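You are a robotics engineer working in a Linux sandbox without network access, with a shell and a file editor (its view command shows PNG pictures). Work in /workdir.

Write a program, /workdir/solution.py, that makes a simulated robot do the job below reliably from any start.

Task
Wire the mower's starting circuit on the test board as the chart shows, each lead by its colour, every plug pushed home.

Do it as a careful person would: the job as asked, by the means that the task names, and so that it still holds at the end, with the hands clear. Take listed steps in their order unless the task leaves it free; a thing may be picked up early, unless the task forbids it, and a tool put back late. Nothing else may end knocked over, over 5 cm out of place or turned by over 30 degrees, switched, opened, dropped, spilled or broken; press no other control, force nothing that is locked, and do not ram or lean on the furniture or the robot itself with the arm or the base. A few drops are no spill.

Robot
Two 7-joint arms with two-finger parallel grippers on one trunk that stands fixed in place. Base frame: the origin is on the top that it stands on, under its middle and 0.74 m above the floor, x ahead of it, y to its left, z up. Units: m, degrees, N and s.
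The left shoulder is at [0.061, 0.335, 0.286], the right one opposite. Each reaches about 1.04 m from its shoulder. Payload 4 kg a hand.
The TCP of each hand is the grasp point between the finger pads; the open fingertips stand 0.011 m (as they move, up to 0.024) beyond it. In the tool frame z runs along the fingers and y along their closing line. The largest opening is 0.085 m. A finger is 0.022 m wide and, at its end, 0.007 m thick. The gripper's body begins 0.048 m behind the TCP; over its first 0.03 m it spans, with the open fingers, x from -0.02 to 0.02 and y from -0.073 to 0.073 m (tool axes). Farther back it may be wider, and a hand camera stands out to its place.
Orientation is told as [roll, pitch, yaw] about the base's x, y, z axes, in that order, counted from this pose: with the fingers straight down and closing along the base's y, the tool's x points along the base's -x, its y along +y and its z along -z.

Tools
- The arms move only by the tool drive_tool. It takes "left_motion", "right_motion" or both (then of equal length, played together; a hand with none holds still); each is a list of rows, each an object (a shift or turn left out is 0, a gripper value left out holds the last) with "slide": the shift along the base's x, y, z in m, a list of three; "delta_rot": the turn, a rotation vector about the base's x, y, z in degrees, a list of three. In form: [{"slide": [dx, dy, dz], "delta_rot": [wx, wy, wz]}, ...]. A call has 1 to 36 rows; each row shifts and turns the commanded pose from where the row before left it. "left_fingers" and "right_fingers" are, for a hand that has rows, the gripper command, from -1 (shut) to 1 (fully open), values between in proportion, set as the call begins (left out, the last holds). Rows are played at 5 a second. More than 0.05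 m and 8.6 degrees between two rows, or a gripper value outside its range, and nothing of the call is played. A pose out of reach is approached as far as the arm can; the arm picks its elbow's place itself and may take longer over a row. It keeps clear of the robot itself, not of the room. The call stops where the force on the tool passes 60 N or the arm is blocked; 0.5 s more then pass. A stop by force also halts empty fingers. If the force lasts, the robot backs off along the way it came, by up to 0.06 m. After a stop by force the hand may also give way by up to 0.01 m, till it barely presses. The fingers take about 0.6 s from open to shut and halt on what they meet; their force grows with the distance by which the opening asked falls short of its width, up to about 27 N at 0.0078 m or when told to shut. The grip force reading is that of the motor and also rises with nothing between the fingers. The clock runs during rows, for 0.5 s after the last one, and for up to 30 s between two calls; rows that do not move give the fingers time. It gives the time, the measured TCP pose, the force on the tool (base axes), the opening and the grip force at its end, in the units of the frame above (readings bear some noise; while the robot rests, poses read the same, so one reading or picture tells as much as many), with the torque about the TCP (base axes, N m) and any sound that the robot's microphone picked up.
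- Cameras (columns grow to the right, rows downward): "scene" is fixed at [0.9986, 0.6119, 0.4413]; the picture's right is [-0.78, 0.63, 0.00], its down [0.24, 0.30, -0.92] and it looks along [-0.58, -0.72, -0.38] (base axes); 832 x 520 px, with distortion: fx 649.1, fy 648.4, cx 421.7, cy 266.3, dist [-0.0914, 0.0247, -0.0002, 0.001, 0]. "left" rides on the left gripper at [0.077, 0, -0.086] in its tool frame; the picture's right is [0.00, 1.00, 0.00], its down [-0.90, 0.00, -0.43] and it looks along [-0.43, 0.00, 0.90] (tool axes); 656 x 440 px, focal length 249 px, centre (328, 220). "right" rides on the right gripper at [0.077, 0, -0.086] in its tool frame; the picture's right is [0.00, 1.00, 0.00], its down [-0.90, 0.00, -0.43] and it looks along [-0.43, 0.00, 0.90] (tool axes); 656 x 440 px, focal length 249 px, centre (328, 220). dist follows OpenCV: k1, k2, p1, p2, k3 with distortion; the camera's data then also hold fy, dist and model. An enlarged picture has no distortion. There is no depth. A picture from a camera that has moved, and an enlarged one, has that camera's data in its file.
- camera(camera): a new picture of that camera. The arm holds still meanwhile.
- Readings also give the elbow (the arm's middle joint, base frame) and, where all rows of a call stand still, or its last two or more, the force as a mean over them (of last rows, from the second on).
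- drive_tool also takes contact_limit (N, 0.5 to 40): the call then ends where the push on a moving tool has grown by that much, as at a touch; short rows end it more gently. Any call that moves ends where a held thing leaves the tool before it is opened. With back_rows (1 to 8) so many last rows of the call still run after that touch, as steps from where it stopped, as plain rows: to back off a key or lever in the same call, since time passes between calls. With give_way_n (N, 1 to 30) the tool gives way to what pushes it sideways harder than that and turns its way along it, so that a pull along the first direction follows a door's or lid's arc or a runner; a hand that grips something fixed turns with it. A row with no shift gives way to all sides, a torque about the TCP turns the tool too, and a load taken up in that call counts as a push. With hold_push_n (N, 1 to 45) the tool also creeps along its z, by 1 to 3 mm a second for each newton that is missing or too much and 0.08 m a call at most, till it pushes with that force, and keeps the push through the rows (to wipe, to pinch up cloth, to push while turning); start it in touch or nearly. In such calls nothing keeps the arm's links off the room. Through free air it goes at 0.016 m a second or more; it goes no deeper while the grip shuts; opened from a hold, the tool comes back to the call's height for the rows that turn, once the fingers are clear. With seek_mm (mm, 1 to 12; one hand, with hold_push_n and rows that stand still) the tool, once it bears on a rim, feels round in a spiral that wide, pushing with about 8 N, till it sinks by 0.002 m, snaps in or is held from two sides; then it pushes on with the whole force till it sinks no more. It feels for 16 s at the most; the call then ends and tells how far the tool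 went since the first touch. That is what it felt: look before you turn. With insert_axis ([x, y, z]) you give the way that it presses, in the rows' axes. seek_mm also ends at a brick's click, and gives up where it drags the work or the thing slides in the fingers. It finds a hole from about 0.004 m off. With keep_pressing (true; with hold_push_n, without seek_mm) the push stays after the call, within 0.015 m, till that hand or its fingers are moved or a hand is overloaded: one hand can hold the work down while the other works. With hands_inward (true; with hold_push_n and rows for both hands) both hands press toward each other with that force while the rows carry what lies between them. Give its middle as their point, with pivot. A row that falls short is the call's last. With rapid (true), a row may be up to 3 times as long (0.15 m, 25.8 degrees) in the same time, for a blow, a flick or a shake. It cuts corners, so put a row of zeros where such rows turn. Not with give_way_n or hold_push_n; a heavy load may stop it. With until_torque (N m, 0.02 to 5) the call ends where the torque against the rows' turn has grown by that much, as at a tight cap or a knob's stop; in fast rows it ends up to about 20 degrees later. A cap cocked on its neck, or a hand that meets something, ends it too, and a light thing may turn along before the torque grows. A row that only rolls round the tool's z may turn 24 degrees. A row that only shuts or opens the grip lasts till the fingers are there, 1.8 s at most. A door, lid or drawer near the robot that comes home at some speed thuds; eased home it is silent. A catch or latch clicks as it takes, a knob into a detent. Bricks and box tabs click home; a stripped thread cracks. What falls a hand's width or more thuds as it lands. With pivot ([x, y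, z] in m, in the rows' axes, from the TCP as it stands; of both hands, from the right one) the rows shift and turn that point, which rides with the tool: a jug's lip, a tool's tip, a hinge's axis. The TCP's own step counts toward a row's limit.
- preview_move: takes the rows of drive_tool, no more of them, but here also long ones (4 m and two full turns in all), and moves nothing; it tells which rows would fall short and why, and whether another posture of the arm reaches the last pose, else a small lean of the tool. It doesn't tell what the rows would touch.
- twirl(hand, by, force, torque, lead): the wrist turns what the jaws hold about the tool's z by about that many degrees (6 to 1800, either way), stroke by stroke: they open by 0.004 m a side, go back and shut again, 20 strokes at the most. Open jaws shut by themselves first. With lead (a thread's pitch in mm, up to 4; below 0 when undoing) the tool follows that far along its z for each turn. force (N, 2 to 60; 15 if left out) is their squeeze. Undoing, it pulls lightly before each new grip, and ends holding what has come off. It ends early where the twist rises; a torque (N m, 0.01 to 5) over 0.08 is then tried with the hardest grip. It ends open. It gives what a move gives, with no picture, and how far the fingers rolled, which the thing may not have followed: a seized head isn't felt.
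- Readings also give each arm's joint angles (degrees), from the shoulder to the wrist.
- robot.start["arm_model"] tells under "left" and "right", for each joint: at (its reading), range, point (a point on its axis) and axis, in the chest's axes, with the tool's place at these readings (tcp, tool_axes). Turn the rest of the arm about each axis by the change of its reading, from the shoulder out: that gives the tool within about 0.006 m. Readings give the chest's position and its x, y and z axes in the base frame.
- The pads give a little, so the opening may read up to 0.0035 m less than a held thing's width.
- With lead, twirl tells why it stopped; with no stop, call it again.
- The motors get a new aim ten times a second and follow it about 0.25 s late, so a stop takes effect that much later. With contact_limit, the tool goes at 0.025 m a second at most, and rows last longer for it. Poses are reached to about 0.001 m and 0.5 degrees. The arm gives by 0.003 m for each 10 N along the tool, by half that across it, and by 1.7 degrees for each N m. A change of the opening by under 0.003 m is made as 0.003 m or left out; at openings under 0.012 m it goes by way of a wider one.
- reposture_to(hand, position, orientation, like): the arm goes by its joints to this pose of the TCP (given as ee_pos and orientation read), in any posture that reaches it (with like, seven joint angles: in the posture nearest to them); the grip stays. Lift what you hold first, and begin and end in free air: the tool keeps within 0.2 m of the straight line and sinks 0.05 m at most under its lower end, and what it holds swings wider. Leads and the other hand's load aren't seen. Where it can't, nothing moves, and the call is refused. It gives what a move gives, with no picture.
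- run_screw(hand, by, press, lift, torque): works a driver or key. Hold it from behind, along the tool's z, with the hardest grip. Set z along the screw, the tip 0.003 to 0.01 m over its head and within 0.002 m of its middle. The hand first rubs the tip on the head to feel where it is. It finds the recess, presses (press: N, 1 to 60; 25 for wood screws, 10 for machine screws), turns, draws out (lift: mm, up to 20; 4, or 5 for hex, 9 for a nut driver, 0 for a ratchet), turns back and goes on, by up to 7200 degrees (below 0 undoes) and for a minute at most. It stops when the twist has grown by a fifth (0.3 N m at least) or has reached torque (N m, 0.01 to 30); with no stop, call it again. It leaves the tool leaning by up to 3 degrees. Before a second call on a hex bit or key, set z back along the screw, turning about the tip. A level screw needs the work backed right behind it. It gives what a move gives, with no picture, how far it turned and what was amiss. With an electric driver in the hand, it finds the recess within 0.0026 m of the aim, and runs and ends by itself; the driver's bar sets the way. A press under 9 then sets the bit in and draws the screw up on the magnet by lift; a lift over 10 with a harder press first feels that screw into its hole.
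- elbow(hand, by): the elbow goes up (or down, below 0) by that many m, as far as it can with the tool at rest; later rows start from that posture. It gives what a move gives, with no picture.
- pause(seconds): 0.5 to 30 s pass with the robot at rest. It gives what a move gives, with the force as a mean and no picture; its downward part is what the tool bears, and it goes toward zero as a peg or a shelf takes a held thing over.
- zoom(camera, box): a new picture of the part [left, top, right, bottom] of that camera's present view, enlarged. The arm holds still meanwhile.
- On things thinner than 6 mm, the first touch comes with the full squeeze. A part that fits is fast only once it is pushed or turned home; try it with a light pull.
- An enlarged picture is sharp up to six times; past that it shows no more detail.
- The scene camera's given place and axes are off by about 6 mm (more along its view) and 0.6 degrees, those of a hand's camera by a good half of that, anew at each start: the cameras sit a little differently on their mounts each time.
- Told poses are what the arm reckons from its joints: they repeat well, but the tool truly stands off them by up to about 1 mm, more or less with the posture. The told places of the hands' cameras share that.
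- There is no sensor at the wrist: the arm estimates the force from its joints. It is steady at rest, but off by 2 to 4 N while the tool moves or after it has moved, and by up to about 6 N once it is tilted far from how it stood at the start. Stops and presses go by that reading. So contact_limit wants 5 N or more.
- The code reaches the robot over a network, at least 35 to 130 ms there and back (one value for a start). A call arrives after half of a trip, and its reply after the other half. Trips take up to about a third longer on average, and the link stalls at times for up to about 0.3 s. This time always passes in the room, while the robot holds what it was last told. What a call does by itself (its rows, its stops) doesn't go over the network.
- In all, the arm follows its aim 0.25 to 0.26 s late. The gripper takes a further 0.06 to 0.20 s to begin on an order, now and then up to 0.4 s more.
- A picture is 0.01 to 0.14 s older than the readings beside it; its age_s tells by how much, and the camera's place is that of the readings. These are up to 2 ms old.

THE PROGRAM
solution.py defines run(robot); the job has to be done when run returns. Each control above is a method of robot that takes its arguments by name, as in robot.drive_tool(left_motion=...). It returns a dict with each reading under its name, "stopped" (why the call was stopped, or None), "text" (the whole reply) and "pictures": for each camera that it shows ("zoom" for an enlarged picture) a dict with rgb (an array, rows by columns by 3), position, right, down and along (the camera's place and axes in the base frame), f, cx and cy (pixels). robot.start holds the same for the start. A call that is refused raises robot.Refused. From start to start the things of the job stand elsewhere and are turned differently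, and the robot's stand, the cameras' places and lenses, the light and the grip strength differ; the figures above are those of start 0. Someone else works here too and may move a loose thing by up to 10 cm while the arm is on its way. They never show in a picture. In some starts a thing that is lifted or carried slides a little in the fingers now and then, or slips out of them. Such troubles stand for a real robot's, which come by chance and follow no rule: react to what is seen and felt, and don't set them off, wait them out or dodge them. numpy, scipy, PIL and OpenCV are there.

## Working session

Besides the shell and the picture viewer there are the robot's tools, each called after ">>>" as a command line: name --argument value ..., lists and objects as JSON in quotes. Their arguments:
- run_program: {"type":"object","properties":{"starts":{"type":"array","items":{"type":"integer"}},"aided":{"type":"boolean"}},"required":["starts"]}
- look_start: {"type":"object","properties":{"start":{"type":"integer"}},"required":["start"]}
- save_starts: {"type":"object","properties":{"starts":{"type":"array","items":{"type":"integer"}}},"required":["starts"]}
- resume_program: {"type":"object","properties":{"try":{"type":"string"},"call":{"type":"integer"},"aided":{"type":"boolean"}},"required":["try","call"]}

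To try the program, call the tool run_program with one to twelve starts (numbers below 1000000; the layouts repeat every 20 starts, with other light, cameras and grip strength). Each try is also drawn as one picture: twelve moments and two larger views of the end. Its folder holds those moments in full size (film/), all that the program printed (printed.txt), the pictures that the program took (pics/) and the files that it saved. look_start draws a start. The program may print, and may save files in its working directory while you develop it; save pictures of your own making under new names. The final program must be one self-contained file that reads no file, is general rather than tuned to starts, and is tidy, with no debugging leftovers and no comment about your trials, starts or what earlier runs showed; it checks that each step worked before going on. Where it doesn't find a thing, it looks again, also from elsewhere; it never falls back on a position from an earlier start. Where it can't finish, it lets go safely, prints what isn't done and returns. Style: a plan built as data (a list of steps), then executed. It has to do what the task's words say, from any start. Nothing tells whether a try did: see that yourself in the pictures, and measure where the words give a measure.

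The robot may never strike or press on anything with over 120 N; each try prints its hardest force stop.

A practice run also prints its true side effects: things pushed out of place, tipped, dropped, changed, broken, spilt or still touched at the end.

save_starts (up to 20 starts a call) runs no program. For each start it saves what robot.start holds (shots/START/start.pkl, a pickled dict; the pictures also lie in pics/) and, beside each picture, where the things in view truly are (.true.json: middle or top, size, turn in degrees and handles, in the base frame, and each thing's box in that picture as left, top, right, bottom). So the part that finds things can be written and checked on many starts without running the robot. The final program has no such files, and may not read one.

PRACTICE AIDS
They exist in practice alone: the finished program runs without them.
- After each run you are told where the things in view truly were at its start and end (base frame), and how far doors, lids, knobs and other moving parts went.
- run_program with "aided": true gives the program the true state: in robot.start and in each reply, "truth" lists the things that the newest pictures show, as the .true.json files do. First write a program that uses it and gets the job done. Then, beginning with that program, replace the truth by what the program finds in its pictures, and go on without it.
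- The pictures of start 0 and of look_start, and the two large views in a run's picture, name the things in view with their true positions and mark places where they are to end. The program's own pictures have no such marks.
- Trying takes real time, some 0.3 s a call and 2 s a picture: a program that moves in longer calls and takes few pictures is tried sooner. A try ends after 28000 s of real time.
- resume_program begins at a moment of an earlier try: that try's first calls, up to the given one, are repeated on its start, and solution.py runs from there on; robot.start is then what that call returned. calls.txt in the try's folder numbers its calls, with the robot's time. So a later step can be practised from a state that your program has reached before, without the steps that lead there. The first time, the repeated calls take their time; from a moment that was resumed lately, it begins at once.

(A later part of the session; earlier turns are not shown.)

```bash
cd /workdir && cat src/a_model.py src/b_vision.py
```

```text
"""Wire the mower's starting circuit as its chart shows.

The leads lie flat and the sockets face up. A plug is therefore taken with the hand leaning over its
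cord, stood upright by tipping the hand the other way, lined up by the hand's camera and pushed in
till it snaps. Where the arm can't lean like that, the plug is first laid down in a better place.
Lengths are in metres, angles in radians, unless a name says otherwise.
"""
import copy
from collections import namedtuple
from contextlib import contextmanager

import cv2
import numpy as np
from scipy.ndimage import distance_transform_edt, map_coordinates
from scipy.optimize import least_squares
from scipy.spatial.transform import Rotation

DEG = np.pi / 180
UP = np.array([0.0, 0.0, 1.0])
HANDS = ("left", "right")

# ---------------------------------------------------------------------------------------------
# The things. Board frame: origin under the plate's middle, x to its front, y toward the solenoid.
# ---------------------------------------------------------------------------------------------

BOARD_BOXES = [  # least corner, greatest corner, material
    ((-0.105, -0.210, 0.000), (0.105, 0.210, 0.012), "wood"),
    ((-0.080, -0.193, 0.012), (-0.009, -0.079, 0.098), "dark"),
    ((-0.077, 0.030, 0.012), (-0.025, 0.168, 0.072), "brass"),
    ((0.031, -0.193, 0.012), (0.085, -0.067, 0.052), "grey"),
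    ((0.031, -0.016, 0.012), (0.085, 0.072, 0.052), "dark"),
    ((0.028, 0.072, 0.012), (0.088, 0.174, 0.074), "dark"),
    ((0.040, 0.174, 0.024), (0.076, 0.196, 0.061), "dark"),
]
SOCKETS = {
    "battery -": (-0.0521, -0.1698, 0.098), "battery +": (-0.0521, -0.1018, 0.098),
    "solenoid COIL": (-0.0567, 0.053, 0.072), "solenoid IN": (-0.0567, 0.099, 0.072),
    "solenoid OUT": (-0.0567, 0.145, 0.072),
    "switch LIGHTS": (0.0528, -0.1309, 0.052), "switch START": (0.0528, -0.0889, 0.052),
    "motor -": (0.053, 0.0059, 0.052), "motor +": (0.053, 0.0519, 0.052),
}
RING_RADIUS, BUSHING_RADIUS = 0.0073, 0.003  # round each socket's hole
LABEL_OFFSET = (0.023, 0.0, 0.00025)  # from a socket to the middle of its white label
LABEL_HALF = (0.0071, 0.0181)

# The chart is a leaning panel; places on it are (across from its middle, up from its foot).
CHART_HALF_WIDTH, CHART_HEIGHT, CHART_DEPTH, CHART_SLOPE = 0.21, 0.30, 0.193, 62 * DEG
CHART_TERMINALS = {
    "battery -": (-0.1595, 0.174), "battery +": (-0.0885, 0.174),
    "solenoid COIL": (0.072, 0.180), "solenoid IN": (0.120, 0.180), "solenoid OUT": (0.168, 0.180),
    "switch LIGHTS": (-0.120, 0.087), "switch START": (-0.076, 0.087),
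    "motor -": (0.0235, 0.087), "motor +": (0.072, 0.087),
}
CHART_FRAMES = [(-0.184, 0.157, -0.0645, 0.240), (0.047, 0.163, 0.193, 0.246),
                (-0.186, 0.019, -0.055, 0.104), (0.001, 0.019, 0.095, 0.104)]
CHART_TEXTS = [(-0.185, 0.278, 0.185, 0.292), (-0.177, 0.219, -0.072, 0.234), (0.057, 0.224, 0.183, 0.241),
               (0.054, 0.196, 0.186, 0.208), (-0.180, 0.025, -0.062, 0.039), (0.006, 0.029, 0.088, 0.036),
               (-0.139, 0.060, -0.058, 0.068), (-0.172, 0.200, -0.146, 0.205), (0.011, 0.068, 0.037, 0.073)]

COLOURS = ("yellow", "red", "blue", "black")  # in this order the fewest leads get in the hand's way
PLUG_RADIUS, PLUG_FACE, PLUG_TIP = 0.006, 0.015, 0.029  # its face and its pin's tip, from its middle
OPEN = 0.022  # the fingers' opening for taking a plug
LEAD_SPARE = 0.19  # a lead is this much longer than the way between its sockets


class Trouble(Exception):
    """A step didn't work out; the message says how."""


class Stuck(Trouble):
    """A plug can't be found, or can't be handled where it is."""


# ---------------------------------------------------------------------------------------------
# Geometry
# ---------------------------------------------------------------------------------------------

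def unit(v):
    return v / (np.linalg.norm(v, axis=-1, keepdims=True) + 1e-12)


def wrap(angle):
    return (angle + np.pi) % (2 * np.pi) - np.pi


def heading(angle):
    return np.stack([np.cos(angle), np.sin(angle), np.zeros_like(angle)], -1)


def bearing(v):
    return np.arctan2(v[..., 1], v[..., 0])


def spin(axis, angle):
    """Rotation matrices about the coordinate axis 0, 1 or 2."""
    angle = np.asarray(angle, float)
    i, j = (axis + 1) % 3, (axis + 2) % 3
    m = np.zeros(angle.shape + (3, 3))
    m[..., axis, axis] = 1
    m[..., i, i] = m[..., j, j] = np.cos(angle)
    m[..., j, i] = np.sin(angle)
    m[..., i, j] = -np.sin(angle)
    return m


def turned(rotation, v):
    return (rotation @ np.asarray(v, float)[..., None])[..., 0]


def transposed(rotation):
    return np.swapaxes(rotation, -1, -2)


def grid(*axes):
    """Every combination of the values, a row each."""
    return np.stack(np.meshgrid(*axes, indexing="ij"), -1).reshape(-1, len(axes))


def span(half, step):
    n = int(round(half / step))
    return np.arange(-n, n + 1) * step


def placed(pose, points):
    """Points of a thing that stands at pose (x, y, yaw), in the base frame; poses may be many."""
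    pose = np.asarray(pose, float)
    shift = np.concatenate([pose[..., :2], np.zeros_like(pose[..., :1])], -1)
    moved = np.asarray(points, float) @ transposed(spin(2, pose[..., 2]))
    return moved + (shift[..., None, :] if pose.ndim > 1 else shift)


def relative(pose, points):
    return (points - [pose[0], pose[1], 0]) @ spin(2, pose[2])


def box_distance(points, low, high):
    outside = np.maximum(np.subtract(low, points), np.subtract(points, high))
    return np.linalg.norm(np.maximum(outside, 0), axis=-1) + np.minimum(outside.max(-1), 0)


def segment_distance(points, a, b):
    t = np.clip((points - a) @ (b - a) / ((b - a) @ (b - a) + 1e-12), 0, 1)
    return np.linalg.norm(points - a - t[..., None] * (b - a), axis=-1)


def hidden_by_board(board, eye, points):
    """Which of the points the board's parts hide from the eye."""
    eye, points = relative(board, eye), relative(board, points)
    way = points - eye
    way = np.where(np.abs(way) < 1e-9, 1e-9, way)
    hidden = np.zeros(points.shape[:-1], bool)
    for low, high, _ in BOARD_BOXES:
        a, b = (low - eye) / way, (high - eye) / way
        enter, leave = np.minimum(a, b).max(-1), np.maximum(a, b).min(-1)
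        hidden |= (enter < leave) & (enter < 0.995) & (leave > 0)
    return hidden


def on_chart(across, up):
    """Places on the chart's panel in the chart's frame (origin at the middle of its foot, x to its front)."""
    across, up = np.broadcast_arrays(across, up)
    return np.stack([-up * np.cos(CHART_SLOPE), across, up * np.sin(CHART_SLOPE)], -1)


# ---------------------------------------------------------------------------------------------
# Pictures
# ---------------------------------------------------------------------------------------------

class View:
    """A picture with its camera. mount is the camera's error: a shift and a turn in its own axes."""

    def __init__(self, picture, mount=np.zeros(6)):
        self.picture, self.cover = picture, None
        self.rgb = np.asarray(picture["rgb"], np.float32)
        self.size = np.array(self.rgb.shape[1::-1])
        self.focal = np.array([picture["f"], picture.get("fy", picture["f"])])
        self.centre = np.array([picture["cx"], picture["cy"]])
        self.radial = picture["dist"][:2] if "dist" in picture else None
        self.remount(mount)

    def remount(self, mount):
        axes = np.array([self.picture[name] for name in ("right", "down", "along")], float)
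        self.eye = self.picture["position"] + mount[:3] @ axes
        self.axes = Rotation.from_rotvec(mount[3:]).as_matrix().T @ axes
        return self

    def project(self, points):
        local = (points - self.eye) @ self.axes.T
        flat = local[..., :2] / np.maximum(local[..., 2:], 1e-3)
        if self.radial is not None:
            r2 = np.minimum((flat ** 2).sum(-1, keepdims=True), 1.5)
            flat = flat * (1 + self.radial[0] * r2 + self.radial[1] * r2 ** 2)
        return flat * self.focal + self.centre

    def scale(self, point):
        """Pixels to the metre at this point."""
        return self.focal[0] / ((point - self.eye) @ self.axes[2])

    def inside(self, pixels, border=2):
        return ((pixels > border) & (pixels < self.size - border)).all(-1)

    def sample(self, image, pixels):
        """The image's values at these pixels, interpolated."""
        flat = pixels.reshape(-1, 2).astype(np.float32) - 0.5
        count = len(flat)
        flat = np.resize(flat, (count // 4096 + 1, 4096, 2))
        values = cv2.remap(image, flat, None, cv2.INTER_LINEAR, borderMode=cv2.BORDER_REPLICATE)
        return values.reshape((-1,) + image.shape[2:])[:count].reshape(pixels.shape[:-1] + image.shape[2:])

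    def shows(self, points):
        """Which points lie in the picture and not behind the robot's own parts."""
        pixels = self.project(points)
        if self.cover is None:
            return self.inside(pixels)
        return self.inside(pixels) & (self.sample(self.cover, pixels) > (points - self.eye) @ self.axes[2])

    def cover_with(self, balls):
        """Notes how far the camera sees at each pixel, with these balls (x, y, z, radius) in its way."""
        self.cover = np.full(self.rgb.shape[:2], 9, np.float32)
        depths = (balls[:, :3] - self.eye) @ self.axes[2]
        for i in np.argsort(-depths):
            if depths[i] > balls[i, 3] + 0.01:
                size = int(self.focal[0] * balls[i, 3] / depths[i] * 1.15) + 2
                cv2.circle(self.cover, tuple(int(c) for c in self.project(balls[i, :3])), size, float(depths[i]), -1)


def blurred(image, sigma):
    return cv2.GaussianBlur(np.asarray(image, np.float32), (0, 0), sigma)


def correlation(samples, pattern):
    """Normalised correlation along the last axis."""
    return (unit(samples - samples.mean(-1, keepdims=True)) * unit(pattern - pattern.mean())).sum(-1)


def best_apart(poses, scores, count, apart=0.06):
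    """The best few poses that lie apart from one another."""
    scores, best = scores.copy(), []
    while len(best) < count and scores.max() > -np.inf:
        best.append(poses[scores.argmax()])
        scores[np.linalg.norm(poses[:, :2] - best[-1][:2], axis=1) < apart] = -np.inf
    return best


# ---- the board -------------------------------------------------------------------------------

LOOKS = {  # brightness, yellowness
    "table": (0.8, 0.0), "wood": (0.8, 0.55), "dark": (0.0, 0.0), "brass": (0.8, 1.0), "grey": (0.6, -0.1)}


def board_surface(step):
    """Points on the board's parts and on the table round it, with how they look."""
    points, looks = [], []
    for low, high, material in [((-0.135, -0.24, -0.001), (0.135, 0.24, 0.0), "table")] + BOARD_BOXES:
        ticks = [np.linspace(a, b, 2 * max(1, round((b - a) / step)) + 1)[1::2] for a, b in zip(low, high)]
        faces = [(2, high[2])]
        if high[2] > 0.02:
            faces += [(axis, side[axis]) for axis in (0, 1) for side in (low, high)]
        for axis, level in faces:
            face = grid(*[[level] if i == axis else ticks[i] for i in range(3)])
            points.append(face)
            looks += [LOOKS[material]] * len(face)
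    return np.concatenate(points), np.array(looks)


def guess_board(view, count=4):
    """Likely poses of the board in a picture from afar, the best first, each with its score."""
    _, green, blue = np.moveaxis(view.rgb, -1, 0)
    maps = np.dstack([np.minimum(np.log(view.rgb.max(-1) + 15), np.log(np.median(view.rgb.max(-1)) + 15)),
                      (green - blue) / (green + blue + 20)])

    def scores(poses, near, step, blur):
        points, looks = board_surface(step)
        seen = ~hidden_by_board(near, view.eye, placed(near, points))
        image, result = blurred(maps, blur), []
        for some in np.array_split(poses, len(poses) // 2000 + 1):
            values = view.sample(image, view.project(placed(some, points[seen])))
            result.append(sum(correlation(values[..., i], looks[seen, i]) for i in (0, 1)) / 2)
        return np.concatenate(result)

    middle = view.eye - view.axes[2] * view.eye[2] / view.axes[2, 2]
    poses = grid(np.arange(-0.1, 0.95, 0.02), span(1.1, 0.02), span(30 * DEG, 10 * DEG))
    poses = poses[view.inside(view.project(poses * [1, 1, 0]), 40)]
    poses = poses[np.linalg.norm(poses[:, :2] - middle[:2], axis=1) < 0.45]
    guesses = []
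    for pose in best_apart(poses, scores(poses, [middle[0], middle[1], 0], 0.028, 5), count, 0.12):
        for shift, turn, blur in ((0.006, 2.5 * DEG, 2.5), (0.002, 0.8 * DEG, 1.5)):
            near = pose + grid(span(4 * shift, shift), span(4 * shift, shift), span(3 * turn, turn))
            score = scores(near, pose, 0.012, blur)
            pose = near[score.argmax()]
        guesses.append((score.max(), pose))
    return sorted(guesses, key=lambda guess: -guess[0])


def label_edges(sockets=SOCKETS):
    """Points on the edges of the sockets' labels and their outward normals, in the board's frame."""
    outline = [(side, along, side, 0) for side in (-1, 1) for along in np.linspace(-0.85, 0.85, 8)]
    outline += [(along, side, 0, side) for side in (-1, 1) for along in np.linspace(-0.7, 0.7, 6)]
    outline = np.array(outline)
    flat = np.zeros((len(outline), 1))
    points = [np.add(SOCKETS[name], LABEL_OFFSET) + np.c_[outline[:, :2] * LABEL_HALF, flat] for name in sockets]
    return np.concatenate(points), np.tile(np.c_[outline[:, 2:], flat], (len(points), 1))


def match_labels(view, poses, reach, sockets=SOCKETS):
    """Of these board poses, the one whose labels lie best on white patches, and a score up to 1."""
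    points, normals = label_edges(sockets)
    seen = view.shows(placed(poses.mean(0), points))
    if seen.sum() < 12:
        return poses.mean(0), 0.0
    points, normals = points[seen], normals[seen]
    scale = view.focal[0] / np.linalg.norm(placed(poses.mean(0), points.mean(0)) - view.eye)
    white = np.log(blurred(view.rgb[..., 2], max(0.6, 0.3 * reach * scale)) + 15)
    scores = []
    for some in np.array_split(poses, len(poses) // 2000 + 1):
        inner, outer = (view.sample(white, view.project(placed(some, points + side * reach * normals)))
                        for side in (-1, 1))
        scores.append(np.clip((inner - outer) / 0.3, -1, 1).mean(-1))
    scores = np.concatenate(scores)
    return poses[scores.argmax()], scores.max()


def match_board(view, guess):
    """The board's pose in a picture from above, up to a hand's width from the guess, and a score up to 1."""
    poses = guess + grid(span(0.1, 0.005), span(0.13, 0.005), span(21 * DEG, 1.5 * DEG))
    return match_near(view, match_labels(view, poses, 0.004)[0], turn=1.5 * DEG)


def match_near(view, board, sockets=SOCKETS, turn=0.0):
    """The pose near this one at which the board's labels lie best in the picture, and a score up to 1."""
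    for half, step, reach in ((0.012, 0.0015, 0.002), (0.0016, 0.0004, 0.001)):
        poses = board + grid(span(half, step), span(half, step), span(turn, 0.3 * DEG))
        board, score = match_labels(view, poses, reach, sockets)
    return board, score


def trace_edges(view, image, points, normals, reach, least):
    """Seeks, across each edge, where the image falls most steeply going outward.
    Gives which edges were found, their pixels and their normals in the picture."""
    pixels = view.project(points)
    along = unit(view.project(points + 1e-3 * np.cross(UP, normals)) - pixels)
    across = along[:, ::-1] * [1, -1]
    scale = ((view.project(points + 1e-3 * normals) - pixels) * across).sum(-1) / 1e-3
    across *= np.sign(scale)[:, None]
    offsets = np.maximum(np.abs(scale) * reach, 1.5)[:, None] * np.linspace(-1, 1, 61)
    line = pixels[:, None] + offsets[..., None] * across[:, None]
    fall = view.sample(image, line - 0.7 * across[:, None]) - view.sample(image, line + 0.7 * across[:, None])
    peak, rows = fall.argmax(1), np.arange(len(points))
    weight = np.maximum(fall - 0.6 * fall[rows, peak][:, None], 0)
    weight *= np.abs(offsets - offsets[rows, peak][:, None]) < 2
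    offset = (weight * offsets).sum(1) / (weight.sum(1) + 1e-9)
    found = (peak > 0) & (peak < 60) & (fall[rows, peak] > least) & view.shows(points)
    return found, pixels + offset[:, None] * across, across


def measure_labels(view, board, reach=0.0015, sockets=SOCKETS):
    """The label edges that the picture shows: their board points, pixels and normals."""
    points, normals = label_edges(sockets)
    world = placed(board, points)
    found, pixels, across = trace_edges(view, blurred(view.rgb[..., 2], 0.7), world,
                                        normals @ spin(2, board[2]).T, reach, 6)
    found &= ~hidden_by_board(board, view.eye, world)
    return points[found], pixels[found], across[found]


def calibrate(board, mounts, stations):
    """The board's pose and both cameras' mounts that fit best what was seen from the stations, and the
    typical miss in pixels. A station is a hand and its pictures from one place, each with its label edges."""
    def residuals(x):
        slack = x[15:].reshape(-1, 6)  # the arm stands a little off its told pose at each station
        misses = [x[3:15] / np.tile([0.004] * 3 + [0.008] * 3, 2), (slack / ([0.0004] * 3 + [0.001] * 3)).ravel()]
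        for (hand, pictures), error in zip(stations, slack):
            mount = x[3:15].reshape(2, 6)[HANDS.index(hand)] + error
            for view, (points, pixels, across) in pictures:
                miss = ((view.remount(mount).project(placed(x[:3], points)) - pixels) * across).sum(-1)
                misses.append(miss / (1 + (miss / 0.7) ** 2) ** 0.25)
        return np.concatenate(misses)

    x = np.r_[board, mounts["left"], mounts["right"], np.zeros(6 * len(stations))]
    fit = least_squares(residuals, x, x_scale=1e-3, max_nfev=30)
    residuals(fit.x)
    return fit.x[:3], dict(zip(HANDS, fit.x[3:15].reshape(2, 6))), np.median(np.abs(fit.fun))


def find_socket(view, hole):
    """Where the picture shows a socket, with its ring and its bushing, near this hole; and a score up to 1."""
    image, outward = blurred(np.log(view.rgb + 20), 0.8), heading(np.arange(48) * 7.5 * DEG)
    rim = view.project(hole + BUSHING_RADIUS * outward)
    across = unit(np.roll(rim, 1, 0) - np.roll(rim, -1, 0))[:, ::-1] * [1, -1]
    across *= np.sign((across * (rim - rim.mean(0))).sum()) * view.scale(hole)
    sight, seen = unit(hole - view.eye), hole
    for reach, step in ((0.0036, 0.0003), (0.0003, 0.0001)):
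        centres = seen + grid(span(reach, step), span(reach, step)) @ np.linalg.svd(sight[None])[2][1:]
        pixels = view.project(centres[:, None] + RING_RADIUS * outward)
        inner, ring, outer = (view.sample(image, pixels + side * 0.001 * across) for side in (-1, 0, 1))
        steps = np.linalg.norm([ring - inner, ring - outer, inner - outer], axis=-1)
        ridge = np.maximum(np.minimum(steps[0], steps[1]) - 0.5 * steps[2], 0)
        pixels = view.project(centres[:, None] + BUSHING_RADIUS * outward)
        inner, outer = (view.sample(image[..., 2], pixels + side * 0.0003 * across) for side in (-1, 1))
        scores = (np.tanh(ridge / 0.6) + np.tanh((inner - outer) / 0.3)).mean(1) / 2
        seen = centres[scores.argmax()]
    return seen, scores.max()


# ---- the chart -------------------------------------------------------------------------------

def chart_pattern(step):
    """The chart's print without its wires, dark on light, as an image whose rows go up the panel."""
    fine = 0.001
    image = np.ones((round(CHART_HEIGHT / fine), round(2 * CHART_HALF_WIDTH / fine)), np.float32)

    def at(across, up):
        return round((across + CHART_HALF_WIDTH) / fine), round(up / fine)

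    for frame in CHART_FRAMES:
        cv2.rectangle(image, at(*frame[:2]), at(*frame[2:]), 0.85, -1)
        cv2.rectangle(image, at(*frame[:2]), at(*frame[2:]), 0.2, 1)
    for text in CHART_TEXTS:
        cv2.rectangle(image, at(*text[:2]), at(*text[2:]), 0.5, -1)
    for terminal in CHART_TERMINALS.values():
        cv2.circle(image, at(*terminal), 7, 1.0, -1)
        cv2.circle(image, at(*terminal), 7, 0.2, 2)
    return cv2.resize(image, None, fx=fine / step, fy=fine / step, interpolation=cv2.INTER_AREA)


def find_chart(view, near, reach, turn, step):
    """The chart's pose within reach (ahead, aside) and turn of the pose near, and a score up to 1."""
    def ink(image):
        image = np.log(image + 0.05)
        return np.clip(blurred(image, 0.7) - blurred(image, 0.016 / step), -0.25, 0.1)

    pattern = chart_pattern(step)
    rows, columns = pattern.shape
    pattern = ink(pattern)[2:-2, 2:-2]
    distance = np.linalg.norm(placed(near, on_chart(0.0, CHART_HEIGHT / 2)) - view.eye)
    grey = blurred(view.rgb.mean(-1) / 255, max(0.5, 0.3 * step * view.focal[0] / distance))
    aside, slack = round(reach[1] / step), 3
    across = (np.arange(2 - aside, columns + aside - 2) + 0.5) * step - CHART_HALF_WIDTH
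    up = (np.arange(2 - slack, rows + slack - 2) + 0.5) * step
    panel = on_chart(across[None], up[:, None])
    best = (-1.0, near)
    for ahead, yaw in grid(span(reach[0], 3 * step), span(turn, 14 * step)):
        pose = np.r_[placed(near, [ahead, 0, 0])[:2], near[2] + yaw]
        points = placed(pose, panel)
        image = ink(view.sample(grey, view.project(points))) * view.shows(points)
        image += 0.01 * np.sin(np.arange(image.size, dtype=np.float32) ** 2).reshape(image.shape)
        _, score, _, (column, _) = cv2.minMaxLoc(cv2.matchTemplate(image, pattern, cv2.TM_CCOEFF_NORMED))
        if score > best[0]:
            best = (score, np.r_[placed(pose, [0, (column - aside) * step, 0])[:2], pose[2]])
    return best[1], best[0]


def read_chart(view, chart):
    """The colour of the wire at each terminal that the picture shows clearly (None for no wire)."""
    step, half, slack = 0.001, 10, 12
    ticks = np.arange(-half, half + 1)
    ring = np.exp(-((np.hypot(ticks[None], ticks[:, None]) - 7) / 1.2) ** 2).astype(np.float32)
    ticks = np.arange(-half - slack, half + slack + 1) * step
    colours = {}
    for name, (across, up) in CHART_TERMINALS.items():
        def seen(right, above):
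            return view.sample(view.rgb, view.project(placed(chart, on_chart(across + right, up + above))))

        darkness = -np.log(seen(ticks[None], ticks[:, None]).mean(-1) + 10)
        _, score, _, spot = cv2.minMaxLoc(cv2.matchTemplate(darkness, ring, cv2.TM_CCOEFF_NORMED))
        if score < 0.5:
            continue
        across, up = across + (spot[0] - slack) * step, up + (spot[1] - slack) * step
        stub = np.linspace(0.0105, 0.0145, 5) * np.sign(0.135 - up)  # wires leave toward the chart's middle
        if not view.shows(placed(chart, on_chart(across + np.array([[-0.008], [0.008]]), up + stub))).all():
            continue
        paper = np.median(seen(np.array([[-0.008], [0.008]]), stub[None]).reshape(-1, 3), 0)
        red, green, blue = np.median(seen(0.0, stub), 0) / (paper + 1)
        if min(red, green, blue) > 0.8:
            colours[name] = None
        elif abs(red - blue) < 0.25:
            colours[name] = "black"
        elif blue > red:
            colours[name] = "blue"
        else:
            colours[name] = "yellow" if green - blue > red - green else "red"
    return colours
```

```bash
cd /workdir && cat src/b_vision2.py src/c_arm.py
```

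```text
# ---- the table and the plugs -----------------------------------------------------------------

Plug = namedtuple("Plug", "score middle axis")  # the axis points to the pin


def likeness(rgb, colour):
    """How much each pixel looks like a lead of this colour; only differences between pixels mean anything."""
    red, green, blue = np.moveaxis(np.log(rgb + 8), -1, 0)
    return {"red": red - np.maximum(green, blue), "yellow": np.minimum(red, green) - blue,
            "blue": blue - np.maximum(red, green - 0.4), "black": -np.maximum(red, np.maximum(green, blue))}[colour]


def raster(board, low, high, step):
    """Points where a plug's axis would lie, on the table or the board, between two corners in the
    board's frame; rows go along x, columns along y."""
    xs, ys = np.arange(low[0], high[0], step), np.arange(low[1], high[1], step)
    points = grid(xs, ys, [PLUG_RADIUS])
    for least, greatest, _ in BOARD_BOXES:
        points[box_distance(points[:, :2], least[:2], greatest[:2]) < 0, 2] = greatest[2] + PLUG_RADIUS
    return placed(board, points).reshape(len(xs), len(ys), 3)


def plug_evidence(image):
    """For a plug lying at each pixel with its pin down the rows: how well all its parts show, up to 1. A pixel is
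    a millimetre; the layers are log red, green and blue, the likeness to the plug's colour and its lead over others."""
    def at(layer, along, aside=0):
        return np.roll(layer, (-along, -aside), (0, 1))

    def mean(layer, first, last, width=1):
        return at(cv2.blur(layer, (width, last - first + 1)), (first + last + 1) // 2)

    def best(layer, width, length=1):
        return cv2.dilate(layer, np.ones((length, width)))

    def sides(layer, aside):
        return (at(layer, 0, aside) + at(layer, 0, -aside)) / 2

    def some(amount, scale):
        return np.tanh(np.maximum(amount, 0) / scale)

    def ridge(layer, aside):
        return layer - np.maximum(at(layer, 0, aside), at(layer, 0, -aside))

    def step(along, aside):
        return some(np.sqrt(sum((at(layer, along, aside) - at(layer, -along, -aside)) ** 2 for layer in image[:3])), 0.5)

    red, own, purity = image[0], image[3], image[4]
    metal = some(np.maximum(ridge(red, 3), 0.5 * ridge(-red, 3)), 0.25)
    cord, edge = some(ridge(own, 5), 0.2), step(0, 1)
    flank, body = best(mean(edge, -10, 13), 3), mean(own, -10, 13, 3)
    parts = [  # weight, evidence
        (4, mean(metal, 18, 26)),  # the pin
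        (2, some(mean(own, 10, 14) - mean(own, 18, 23), 0.5)),
        (3, 1 - mean(best(metal, 3), 33, 39)),  # nothing beyond its tip
        (6, 1 - sides(mean(edge, 20, 30), 6)),  # nothing beside it
        (5, at(best(mean(step(1, 0), 0, 0, 11), 1, 3), 15)),  # the body's face
        (2, some(mean(best(own, 7), 11, 14) - sides(mean(own, 18, 22, 3), 5), 0.3)),
        (4, np.sqrt(at(flank, 0, 6) * at(flank, 0, -6))),  # its flanks
        (2, some(best(body, 9) - sides(body, 11), 0.4)),  # its colour
        (5, some(mean(purity, -10, 13, 7) - 0.3, 0.4)),
        (4, best(mean(cord, -30, -22), 5)),  # the cord
        (4, mean(best(cord, 13), -44, -32))]
    return np.exp(sum(weight * np.log(0.1 + 0.9 * evidence) for weight, evidence in parts) / 20)


def spot_plugs(view, colour, points, allowed, count):
    """Plugs that seem to lie at the allowed points of a millimetre raster, the best first."""
    rgb = blurred(view.sample(blurred(view.rgb, max(0.3, 0.0004 * view.scale(points.mean((0, 1))))), view.project(points)), 0.5)
    foreign = np.max([likeness(rgb, name) for name in COLOURS if name not in (colour, "black")], 0)
    own = likeness(rgb, colour)
    layers = [*np.moveaxis(np.log(rgb + 12), -1, 0), own, 1.5 - 2 * foreign if colour == "black" else own - foreign]
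    size, side = rgb.shape[1::-1], int(np.hypot(*rgb.shape[:2]))
    scores, yaws = np.zeros(rgb.shape[:2], np.float32), np.zeros(rgb.shape[:2])
    for yaw in range(0, 360, 6):
        turn = cv2.getRotationMatrix2D(np.divide(size, 2), -yaw, 1)
        turn[:, 2] += np.subtract(side, size) / 2
        image = [cv2.warpAffine(layer, turn, (side, side), borderMode=cv2.BORDER_REPLICATE) for layer in layers]
        score = cv2.warpAffine(plug_evidence(image), turn, size, flags=cv2.INTER_LINEAR | cv2.WARP_INVERSE_MAP)
        yaws[score > scores], scores = yaw * DEG, np.maximum(score, scores)
    rows = np.dstack([points, yaws + bearing(points[1, 0] - points[0, 0]), scores * (allowed & view.shows(points))]).reshape(-1, 5)
    return [Plug(row[4], row[:3], heading(row[3])) for row in best_apart(rows, rows[:, 4], count, 0.011)]


def plug_outline(slant):
    """Points on the outline of a plug whose axis makes an angle of this cosine with the line of sight, as rows:
    along the axis, aside, toward the eye, the outward normal's share along and aside, and whether it is coloured."""
    rows = [(along, PLUG_RADIUS, 0, 0, 1, 1) for along in (-0.0105, -0.0088, -0.0055, -0.0025, *np.arange(0.001, 0.0145, 0.0019))]
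    rows += [(along, 0.004 + (along + 0.013) * 0.156, 0, 0, 1, 1) for along in (-0.0145, -0.0162, -0.018, -0.0198)]
    rows += [(along, 0.0017, 0, 0, 1, 0) for along in (0.0175, 0.0195, 0.0215, 0.0235, 0.0255)]
    for end, along, radius, angles in ((1, PLUG_FACE, 0.0059, (25, 42, 55, 66)), (-1, -0.0123, 0.0057, (20, 33))):
        for angle in np.radians(angles):
            rows.append((along, radius * np.cos(angle), end * np.sign(slant) * radius * np.sin(angle),
                         end * np.sin(angle), abs(slant) * np.cos(angle), 1))
    rows += [(PLUG_TIP - 0.0003, 0.0004, 0.0006 * np.sign(slant), 1, 0, 0)]
    rows = np.array(rows)
    lengthwise = np.sqrt(1 - slant ** 2)  # what lies before or behind the body doesn't stand out
    seen_at, bulge = rows[:, 0] * lengthwise, abs(slant) * np.sqrt(np.maximum(PLUG_RADIUS ** 2 - rows[:, 1] ** 2, 0))
    rows = rows[(rows[:, 1] > 0.0041) | (rows[:, 3] != 0) | (seen_at > PLUG_FACE * lengthwise + bulge + 0.0005)
                | (seen_at < -0.012 * lengthwise - bulge)]
    return np.concatenate([rows, rows * [1, -1, 1, 1, -1, 1]]).T


class PlugImage:
    """Tells how plugs of one colour, in poses near the expected one, fit the edges in a picture."""

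    def __init__(self, view, colour, expected):
        self.view, self.outline = view, plug_outline(unit(expected.middle - view.eye) @ expected.axis)
        self.scale = view.scale(expected.middle)
        self.image, self.blurs = np.dstack([np.log(view.rgb + 12), likeness(view.rgb, colour)]), {}

    def edges(self, middles, axes):
        """The pixels on the plugs' outlines and the outward normals there."""
        view, (along, aside, toward, ahead, outward, _) = self.view, self.outline[..., None]
        side = unit(np.cross(axes, middles - view.eye))[:, None]
        points = middles[:, None] + along * axes[:, None] + aside * side + toward * np.cross(axes[:, None], side)
        pixels = view.project(points)
        sideways = unit(view.project(points + 1e-3 * side) - pixels)
        forward = unit(view.project(points + 1e-3 * axes[:, None]) - pixels)
        return pixels, unit(ahead * forward + outward * sideways)

    def contrast(self, pixels, normals, reach):
        """How much the picture looks like the plug's edge at these pixels, across reach pixels to each side."""
        if reach not in self.blurs:
            self.blurs[reach] = blurred(self.image, 0.6 * reach)
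        inner, outer = (self.view.sample(self.blurs[reach], pixels + side * reach * normals) for side in (-1, 1))
        edge = np.linalg.norm((inner - outer)[..., :3], axis=-1) / np.sqrt(3)
        return np.where(self.outline[5], (inner - outer)[..., 3] + 0.3 * edge, 2 * edge) * self.view.inside(pixels, reach)

    def scores(self, middles, axes, probe):
        """Scores up to 1 from the contrast across the outlines, taken probe metres to each side."""
        contrast = self.contrast(*self.edges(middles, axes), round(max(probe * self.scale, 1.0), 1))
        return (contrast / (np.abs(contrast) + 0.35)).mean(-1)

    def trace(self, middle, axis):
        """Where the edges near this plug's outline lie exactly: pixels, normals and how far to trust each."""
        pixels, normals = (part[0] for part in self.edges(middle[None], axis[None]))
        offsets = np.linspace(-1, 1, 41)[:, None] * max(2.5, 0.0005 * self.scale)
        contrast = self.contrast(pixels + offsets[..., None] * normals, normals, 1.2)
        peak, height = contrast.argmax(0), contrast.max(0)
        weight = np.maximum(contrast - 0.6 * height, 0) * (np.abs(offsets - offsets[peak, 0]) < 2)
        offset = (weight * offsets).sum(0) / (weight.sum(0) + 1e-9)
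        trust = np.clip(height / 0.3 - 0.3, 0, 1) * (peak > 0) * (peak < 40)
        return pixels + offset[:, None] * normals, normals, trust


def fit_plug(views, colour, expected, frame, spread):
    """The plug near the expected one that fits the pictures best, with a score up to 1. spread tells how
    far it may be off: along the frame's three axes, and turned toward its second and third."""
    images, random = [PlugImage(view, colour, expected) for view in views], np.random.default_rng(0)
    mean, cover = np.zeros(5), np.eye(5)

    def plugs(x):
        x = np.atleast_2d(x) * spread
        return expected.middle + x[:, :3] @ frame.T, unit(expected.axis + x[:, 3:] @ frame[:, 1:].T)

    def sunk(x):
        """How many millimetres the plugs would reach into the table."""
        middles, axes = plugs(x)
        return 1000 * np.maximum(PLUG_RADIUS - 0.001 + 0.013 * np.abs(axes[:, 2]) - middles[:, 2], 0)

    def scores(x, probe):
        return np.mean([image.scores(*plugs(x), probe) for image in images], 0) - 0.005 * sunk(x) ** 2

    def residuals(x):
        misses = np.concatenate([((image.edges(*plugs(x))[0][0] - pixels) * normals).sum(-1) * trust / 0.8
                                 for image, (pixels, normals, trust) in zip(images, traces)])
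        return np.r_[x, sunk(x), misses / (1 + misses ** 2) ** 0.35]

    for probe in np.repeat([0.0012, 0.0005], 4):
        tries = random.multivariate_normal(mean, cover, 400)
        elite = tries[np.argsort(0.004 * (tries ** 2).sum(1) - scores(tries, probe))[:32]]
        mean, cover = elite.mean(0), 1.5 * np.cov(elite.T) + 0.1 * cover
    for _ in range(2):
        traces = [image.trace(*(part[0] for part in plugs(mean))) for image in images]
        mean = least_squares(residuals, mean, max_nfev=12).x
    return Plug(scores(mean, 0.0006)[0], *(part[0] for part in plugs(mean)))


PLUG_RINGS = np.array([  # circles round a plug: how far along it, radius, and how surely an edge shows there or doesn't
    (0.015, 0.0059, 2), (-0.001, 0.006, 0.7), (-0.004, 0.006, 0.7), (-0.007, 0.006, 0.7), (-0.012, 0.006, 1.5),
    (-0.013, 0.005, 1), (-0.013, 0.004, 1), (-0.021, 0.0027, 1), (-0.021, 0.002, 0.5), (0.003, 0.006, -1),
    (0.007, 0.006, -1), (0.011, 0.006, -1), (-0.0098, 0.006, -1), (-0.0157, 0.0036, -1), (-0.0183, 0.0031, -1)])


def fit_held(view, colour, expected, side):
    """The plug between fingers that close along side, as its rings show near the expected one; with a score,
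    which is over 1 for a clear fit."""
    image, random = np.dstack([np.log(view.rgb + 12), likeness(view.rgb, colour)]), np.random.default_rng(0)
    near = np.cross(expected.axis, side)
    near *= np.sign(near @ (view.eye - expected.middle))
    sight = unit(np.cross(side, np.cross(expected.middle - view.eye, side)))
    frame, arc = np.array([sight, np.cross(side, sight), side]), np.radians(np.linspace(-54, 54, 15))[:, None]
    (along, radius, weights), scale = PLUG_RINGS.T[..., None, None], view.scale(expected.middle)
    onward = view.project(expected.middle + 0.01 * expected.axis) - view.project(expected.middle)

    def plugs(x):
        """Middles, axes and directions to the near side, for shifts along the frame and turns in the fingers."""
        cos, sin = np.cos(x[:, 3:]), np.sin(x[:, 3:])
        return expected.middle + x[:, :3] @ frame, cos * expected.axis + sin * near, cos * near - sin * expected.axis

    def merits(x, blur):
        middles, axes, nears = (part[:, None, None] for part in plugs(x))
        pixels = view.project(middles + along * axes + radius * (np.cos(arc) * nears + np.sin(arc) * side))
        normals = unit(np.gradient(pixels, axis=2))[..., ::-1] * [-1, 1]
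        normals *= np.sign(normals[0, 0, 7] @ onward)
        smooth = blurred(image, max(0.7, blur * scale))
        slopes = sum(view.sample(cv2.Sobel(smooth, -1, 1 - k, k), pixels) * normals[..., k, None] for k in (0, 1))
        slopes = slopes.reshape(len(x), -1, 3, 5, 4).mean(3) * max(0.7, blur * scale) / 6
        edges, face = np.linalg.norm(slopes[..., :3], axis=-1), -slopes[:, 0, :, 3] * (colour != "black")
        return ((edges / (edges + 0.03) * weights[..., 0]).sum((1, 2)) / 15 + 0.3 * (face / (np.abs(face) + 0.03)).mean(1)
                - 0.03 * np.log1p((x / [0.0015, 0.0025, 0.0008, 6 * DEG]) ** 2).sum(1))

    tries, finds = grid([0], span(0.006, 0.0002), [0], span(18 * DEG, 0.75 * DEG)), []
    for row in best_apart(np.c_[tries[:, 1], 0.018 * tries[:, 3], tries], merits(tries, 0.00017), 6, 0.0007):
        x = row[2:]
        for size, blur in ((1, 0.00014), (0.6, 0.0001), (0.4, 0.00007), (0.2, 0.00007)):
            others = np.r_[[x], x + size * random.normal(size=(250, 4)) * [0.002, 0.0002, 0.0005, 0.8 * DEG]]
            merit = merits(others, blur)
            x = others[merit.argmax()]
        finds.append((merit.max(), *x))
    score, *x = max(finds)
    return Plug(score, *(part[0] for part in plugs(np.array([x]))[:2]))


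def spot_near(view, colour, board, place, reach, count):
    """Plugs that seem to lie within reach of the place, the best first."""
    near = relative(board, place)[:2]
    points = raster(board, near - reach - 0.046, near + reach + 0.046, 0.001)
    return spot_plugs(view, colour, points, np.linalg.norm((points - place)[..., :2], axis=-1) < reach, count)


def plug_ends(plug):
    return plug.middle + np.outer([-0.022, PLUG_TIP], plug.axis)


class Table:
    """A map of where the table was last seen bare."""

    CORNER, STEP = np.array([0.45, 0.75]), 0.003

    def __init__(self, board):
        self.board, self.points = board, raster(board, -self.CORNER, self.CORNER, self.STEP)
        self.points[..., 2] = 0
        self.bare = np.zeros(self.points.shape[:2], bool)
        self.leads = {colour: self.bare.copy() for colour in COLOURS}

    def update(self, view, seen):
        """Takes in a picture from above; seen tells at which of the map's points nothing stands in its way."""
        rgb = view.sample(blurred(view.rgb, 0.6), view.project(self.points))
        logs = np.log(rgb + 8)
        tint = logs[..., [0, 2]] - logs[..., 1:2]
        grey = seen & (np.abs(tint[..., 0] - tint[..., 1]) < 0.45)
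        if grey.sum() < 500:
            return
        tint -= np.median(tint[grey], 0)
        rough = cv2.morphologyEx(logs[..., 1], cv2.MORPH_GRADIENT, np.ones((3, 3))) > 0.35
        plain = (np.abs(tint[..., 0] - tint[..., 1]) < 0.45) & (np.abs(tint) < 0.33).all(-1)
        self.bare[seen] = (plain & ~rough)[seen]
        for colour in COLOURS:
            thin = cv2.morphologyEx(likeness(rgb, colour), cv2.MORPH_TOPHAT, np.ones((7, 7))) > 0.3
            if colour == "black":
                thin &= np.abs(tint).max(-1) < 0.33
            self.leads[colour][seen] = (distance_transform_edt(~thin) <= 2)[seen]

    def free_round(self, points, colour):
        """How far from each point the table is bare, but for the lead of this colour."""
        cells = (relative(self.board, points)[..., :2] + self.CORNER) / self.STEP
        free = self.bare | self.leads[colour]
        _, parts = cv2.connectedComponents(cv2.erode(free.astype(np.uint8), np.ones((3, 3))))
        beside_board = np.unique(parts[box_distance(relative(self.board, self.points), *BOARD_BOXES[0][:2]) < 0.06])
        distances = distance_transform_edt(free) * self.STEP * np.isin(parts, beside_board[beside_board > 0])
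        return map_coordinates(distances, np.moveaxis(cells, -1, 0), order=1)


# ---------------------------------------------------------------------------------------------
# The arms and the room they move in
# ---------------------------------------------------------------------------------------------

SWIVELS = span(75 * DEG, 15 * DEG)  # the elbow's places round the line from shoulder to wrist
JOINT_WEIGHTS = np.array([1.0, 1.0, 0.7, 1.0, 0.5, 0.7, 0.3])
REST = np.radians([70, 15, 0, 70, 0, 95, 0])  # high up and out to the arm's own side
FINGERTIP, PAD_HALF = np.array([0.0, 0.0, 0.024]), 0.011
DOWNWARD = np.diag([1.0, -1.0, -1.0])  # the tool's axes with the fingers down and the camera toward x


def hand_balls(opening):
    """Balls that fill the hand, as rows of x, y, z and radius in the tool's frame."""
    gap = opening / 2
    paired = [(0.007, gap + 0.004, 0.019, 0.005), (-0.007, gap + 0.004, 0.019, 0.005),
              (0, gap + 0.003, 0.003, 0.012), (0, gap + 0.004, -0.012, 0.013), (0, gap + 0.016, -0.032, 0.019),
              (0, 0.049, -0.058, 0.02), (0, 0.051, -0.08, 0.02), (0, 0.02, -0.07, 0.025), (0, 0.02, -0.095, 0.027),
              (0.057, 0.03, -0.158, 0.026)]
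    single = [(-0.043, 0, -0.095, 0.02), (-0.043, 0, -0.115, 0.02), (0.05, 0, -0.11, 0.02), (0.081, 0, -0.102, 0.023),
              (0.057, 0, -0.158, 0.026), (0, 0, -0.125, 0.044), (0, 0, -0.16, 0.048), (0, 0, -0.21, 0.052),
              (0, 0, -0.26, 0.052), (0, 0, -0.31, 0.056)]
    return np.concatenate([paired, np.multiply(paired, [1, -1, 1, 1]), single])


def carried(position, rotation, points):
    """Points of the tool's frame in the base frame, for one or many poses of the tool."""
    return position[..., None, :] + points @ transposed(rotation)


def crowding(clearance, wanted):
    """The cost of having less clearance than wanted; none at all is ruled out."""
    return np.where(clearance < 0, np.inf, (np.maximum(wanted - clearance, 0) / wanted) ** 2)


def cheapest(costs, count):
    """The indices of the few least costs that are finite."""
    order = np.argsort(costs)[:count]
    return order[np.isfinite(costs[order])]


class Arm:
    """An arm's joints, from the robot's own model."""

    def __init__(self, start, hand):
        model, chest, middle = start["arm_model"][hand], np.array(start["chest axes"]), start["chest position"]
        self.at, self.limits = np.radians(model["at"]), np.radians(model["range"]).T
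        self.limits[0, 3] = 12 * DEG  # an arm stretched further can't be steered
        self.pivots, self.axes = model["point"] @ chest + middle, unit(model["axis"] @ chest)
        self.tcp, self.tool = model["tcp"] @ chest + middle, (model["tool_axes"] @ chest).T
        tcp, _, pivots, axes = self.forward(np.zeros(7))
        self.signs = np.sign(axes.sum(1))
        self.shoulder = np.r_[pivots[0, :2], pivots[1, 2]]
        self.upper, self.fore, self.wrist = np.diff(np.r_[pivots[1::2, 2], tcp[2]])
        self.offsets = np.diff(pivots[[0, 2, 4], 1])
        self.rest = REST * self.signs * [np.sign(self.shoulder[1]), 1, 1, 1, 1, 1, 1]

    def forward(self, joints):
        """The tool's position and rotation and the joints' pivots and axes at these joint angles."""
        rotation, shift, pivots, axes = np.eye(3), np.zeros(joints.shape[:-1] + (3,)), [], []
        for i in range(7):
            pivots.append(rotation @ self.pivots[i] + shift)
            axes.append(rotation @ self.axes[i] + 0 * shift)
            turn = Rotation.from_rotvec(np.reshape(joints[..., i] - self.at[i], (-1, 1)) * self.axes[i])
            rotation = rotation @ turn.as_matrix().reshape(joints.shape[:-1] + (3, 3))
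            shift = pivots[-1] - rotation @ self.pivots[i]
        return rotation @ self.tcp + shift, rotation @ self.tool, np.stack(pivots, -2), np.stack(axes, -2)

    def postures(self, position, rotation):
        """For each tool pose, the joint angles, elbow and wrist for every swivel and both flips of the wrist."""
        aim = way = (position - self.wrist * rotation[..., 2] - self.shoulder)[..., None, :]
        for _ in range(3):
            reach = np.linalg.norm(way, axis=-1, keepdims=True)
            along = way / reach
            above = unit(UP - along * along[..., 2:])
            outward = np.cos(SWIVELS)[:, None] * above + np.sin(SWIVELS)[:, None] * np.cross(along, above)
            cosine = np.clip((self.upper ** 2 + reach ** 2 - self.fore ** 2) / (2 * self.upper * reach), -1, 1)
            upper = cosine * along + np.sqrt(1 - cosine ** 2) * outward
            side = np.where((upper * aim)[..., :2].sum(-1) < 0, -1, 1)
            angles = [bearing(upper * side[..., None]), side * np.arccos(np.clip(upper[..., 2], -1, 1))]
            first = spin(2, angles[0]) @ spin(1, angles[1])
            fore = turned(transposed(first), unit(way - self.upper * upper))
            angles += [bearing(fore), np.arccos(fore[..., 2])]
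            second = first @ spin(2, angles[2]) @ spin(1, angles[3])
            way = aim - self.offsets[0] * first[..., 1] - self.offsets[1] * second[..., 1]
        rest = transposed(second) @ (rotation * [-1, -1, 1])[..., None, :, :]
        angles += [bearing(rest[..., 2]), np.arccos(np.clip(rest[..., 2, 2], -1, 1)),
                   np.arctan2(rest[..., 2, 1], -rest[..., 2, 0])]
        joints = np.stack(angles, -1)
        flipped = wrap(joints * [1, 1, 1, 1, 1, -1, 1] + [0, 0, 0, 0, np.pi, 0, np.pi])
        joints = np.concatenate([joints, flipped], -2) * self.signs
        return joints, self.shoulder + self.upper * upper, self.shoulder + aim

    def strain(self, joints):
        """The cost of joint angles near their limits."""
        margin = np.minimum(joints - self.limits[0], self.limits[1] - joints)
        return crowding(margin - 3 * DEG, 15 * DEG).sum(-1)

    def capsules(self, joints):
        """The arm above its shoulder as capsules: one end, the other, radius."""
        tcp, _, pivots, _ = self.forward(joints)
        return [(pivots[1], pivots[3], 0.06), (pivots[3], pivots[5], 0.06), (pivots[5], tcp, 0.1)]


class Room:
    """What the arms have to keep clear of."""

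    def __init__(self, arms):
        self.board = self.chart = None
        self.plugged = set()  # the sockets that hold a plug
        self.posts = [(arm.shoulder * [1, 1, 0], arm.shoulder, 0.05) for arm in arms.values()]
        self.posts += [(np.zeros(3), np.array([-0.2, 0, 1.0]), 0.035), (np.zeros(3), np.array([0.04, 0, 0.08]), 0.05)]
        self.arms = {hand: arm.capsules(arm.rest) for hand, arm in arms.items()}

    def socket(self, name):
        return placed(self.board, SOCKETS[name])

    def tall_things(self, points, hand, own_base=True):
        """The distance from the robot's other parts, from the chart and from the unseen room behind the robot."""
        posts = [post for name, post in zip(HANDS + (None, None), self.posts) if own_base or name != hand]
        posts += self.arms[other(hand)]
        distance = np.min([segment_distance(points, a, b) - radius for a, b, radius in posts], 0)
        distance = np.minimum(distance, box_distance(points, (-9, -9, -9), (-0.07, 9, 0.27)))
        if self.chart is not None:
            local = relative(self.chart, points)
            top = CHART_HEIGHT * np.sin(CHART_SLOPE)
            body = box_distance(local, (-CHART_DEPTH, -CHART_HALF_WIDTH, -9), (0, CHART_HALF_WIDTH, top))
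            face = local[..., 0] * np.sin(CHART_SLOPE) + local[..., 2] * np.cos(CHART_SLOPE)
            distance = np.minimum(distance, np.maximum(body, face) - 0.005)
        return distance

    def in_sight(self, view, hand, points):
        """Which of the points the picture shows with neither the board, the chart nor the robot before them."""
        seen = view.shows(points)
        shown = points[seen]
        sights = shown + np.array([0, 0.04, 0.1, 0.2, 0.35, 0.5, 0.65])[:, None, None] * (view.eye - shown)
        seen[seen] = ~hidden_by_board(self.board, view.eye, shown) & (self.tall_things(sights, hand) > 0).all(0)
        return seen

    def low_things(self, points):
        """The distance from the board and the plugs in it, with the rise of their cords."""
        distance = np.full(points.shape[:-1], 0.05)
        if self.board is not None:
            local = relative(self.board, points)
            near = (np.abs(local) < [0.2, 0.3, 0.26]).all(-1)
            local = local[near]
            distances = [box_distance(local, low, high) for low, high, _ in BOARD_BOXES]
            for name in self.plugged:
                foot = np.array(SOCKETS[name])
                distances.append(segment_distance(local, foot, foot + UP * 0.055) - 0.007)
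            distance[near] = np.minimum(np.min(distances, 0), 0.05)
        return distance

    def hand_cost(self, hand, position, rotation, balls, wanted=0.015):
        """The cost of the hand's nearness to things, at each of the tool's poses."""
        centres, radii = carried(position, rotation, balls[:, :3]), balls[:, 3]
        low = np.minimum(self.low_things(centres), np.where(radii > 0.015, centres[..., 2], 1)) - radii
        low = np.where(low + radii < 0.05, low, 1)
        tall = self.tall_things(centres, hand) - radii
        return crowding(low.min(-1), wanted) + crowding(tall.min(-1), 0.04)

    def link_cost(self, hand, shoulder, elbow, wrist):
        """The cost of the upper arm's and the forearm's nearness to things."""
        points = [shoulder + t * (elbow - shoulder) for t in (0.6, 1.0)]
        points += [elbow + t * (wrist - elbow) for t in (0.25, 0.5, 0.75)]
        points = np.stack(points, -2)
        clearance = np.minimum(self.tall_things(points, hand, own_base=False), points[..., 2] - 0.15)
        return crowding(clearance.min(-1) - 0.055, 0.05)


def other(hand):
    return HANDS[1 - HANDS.index(hand)]
```

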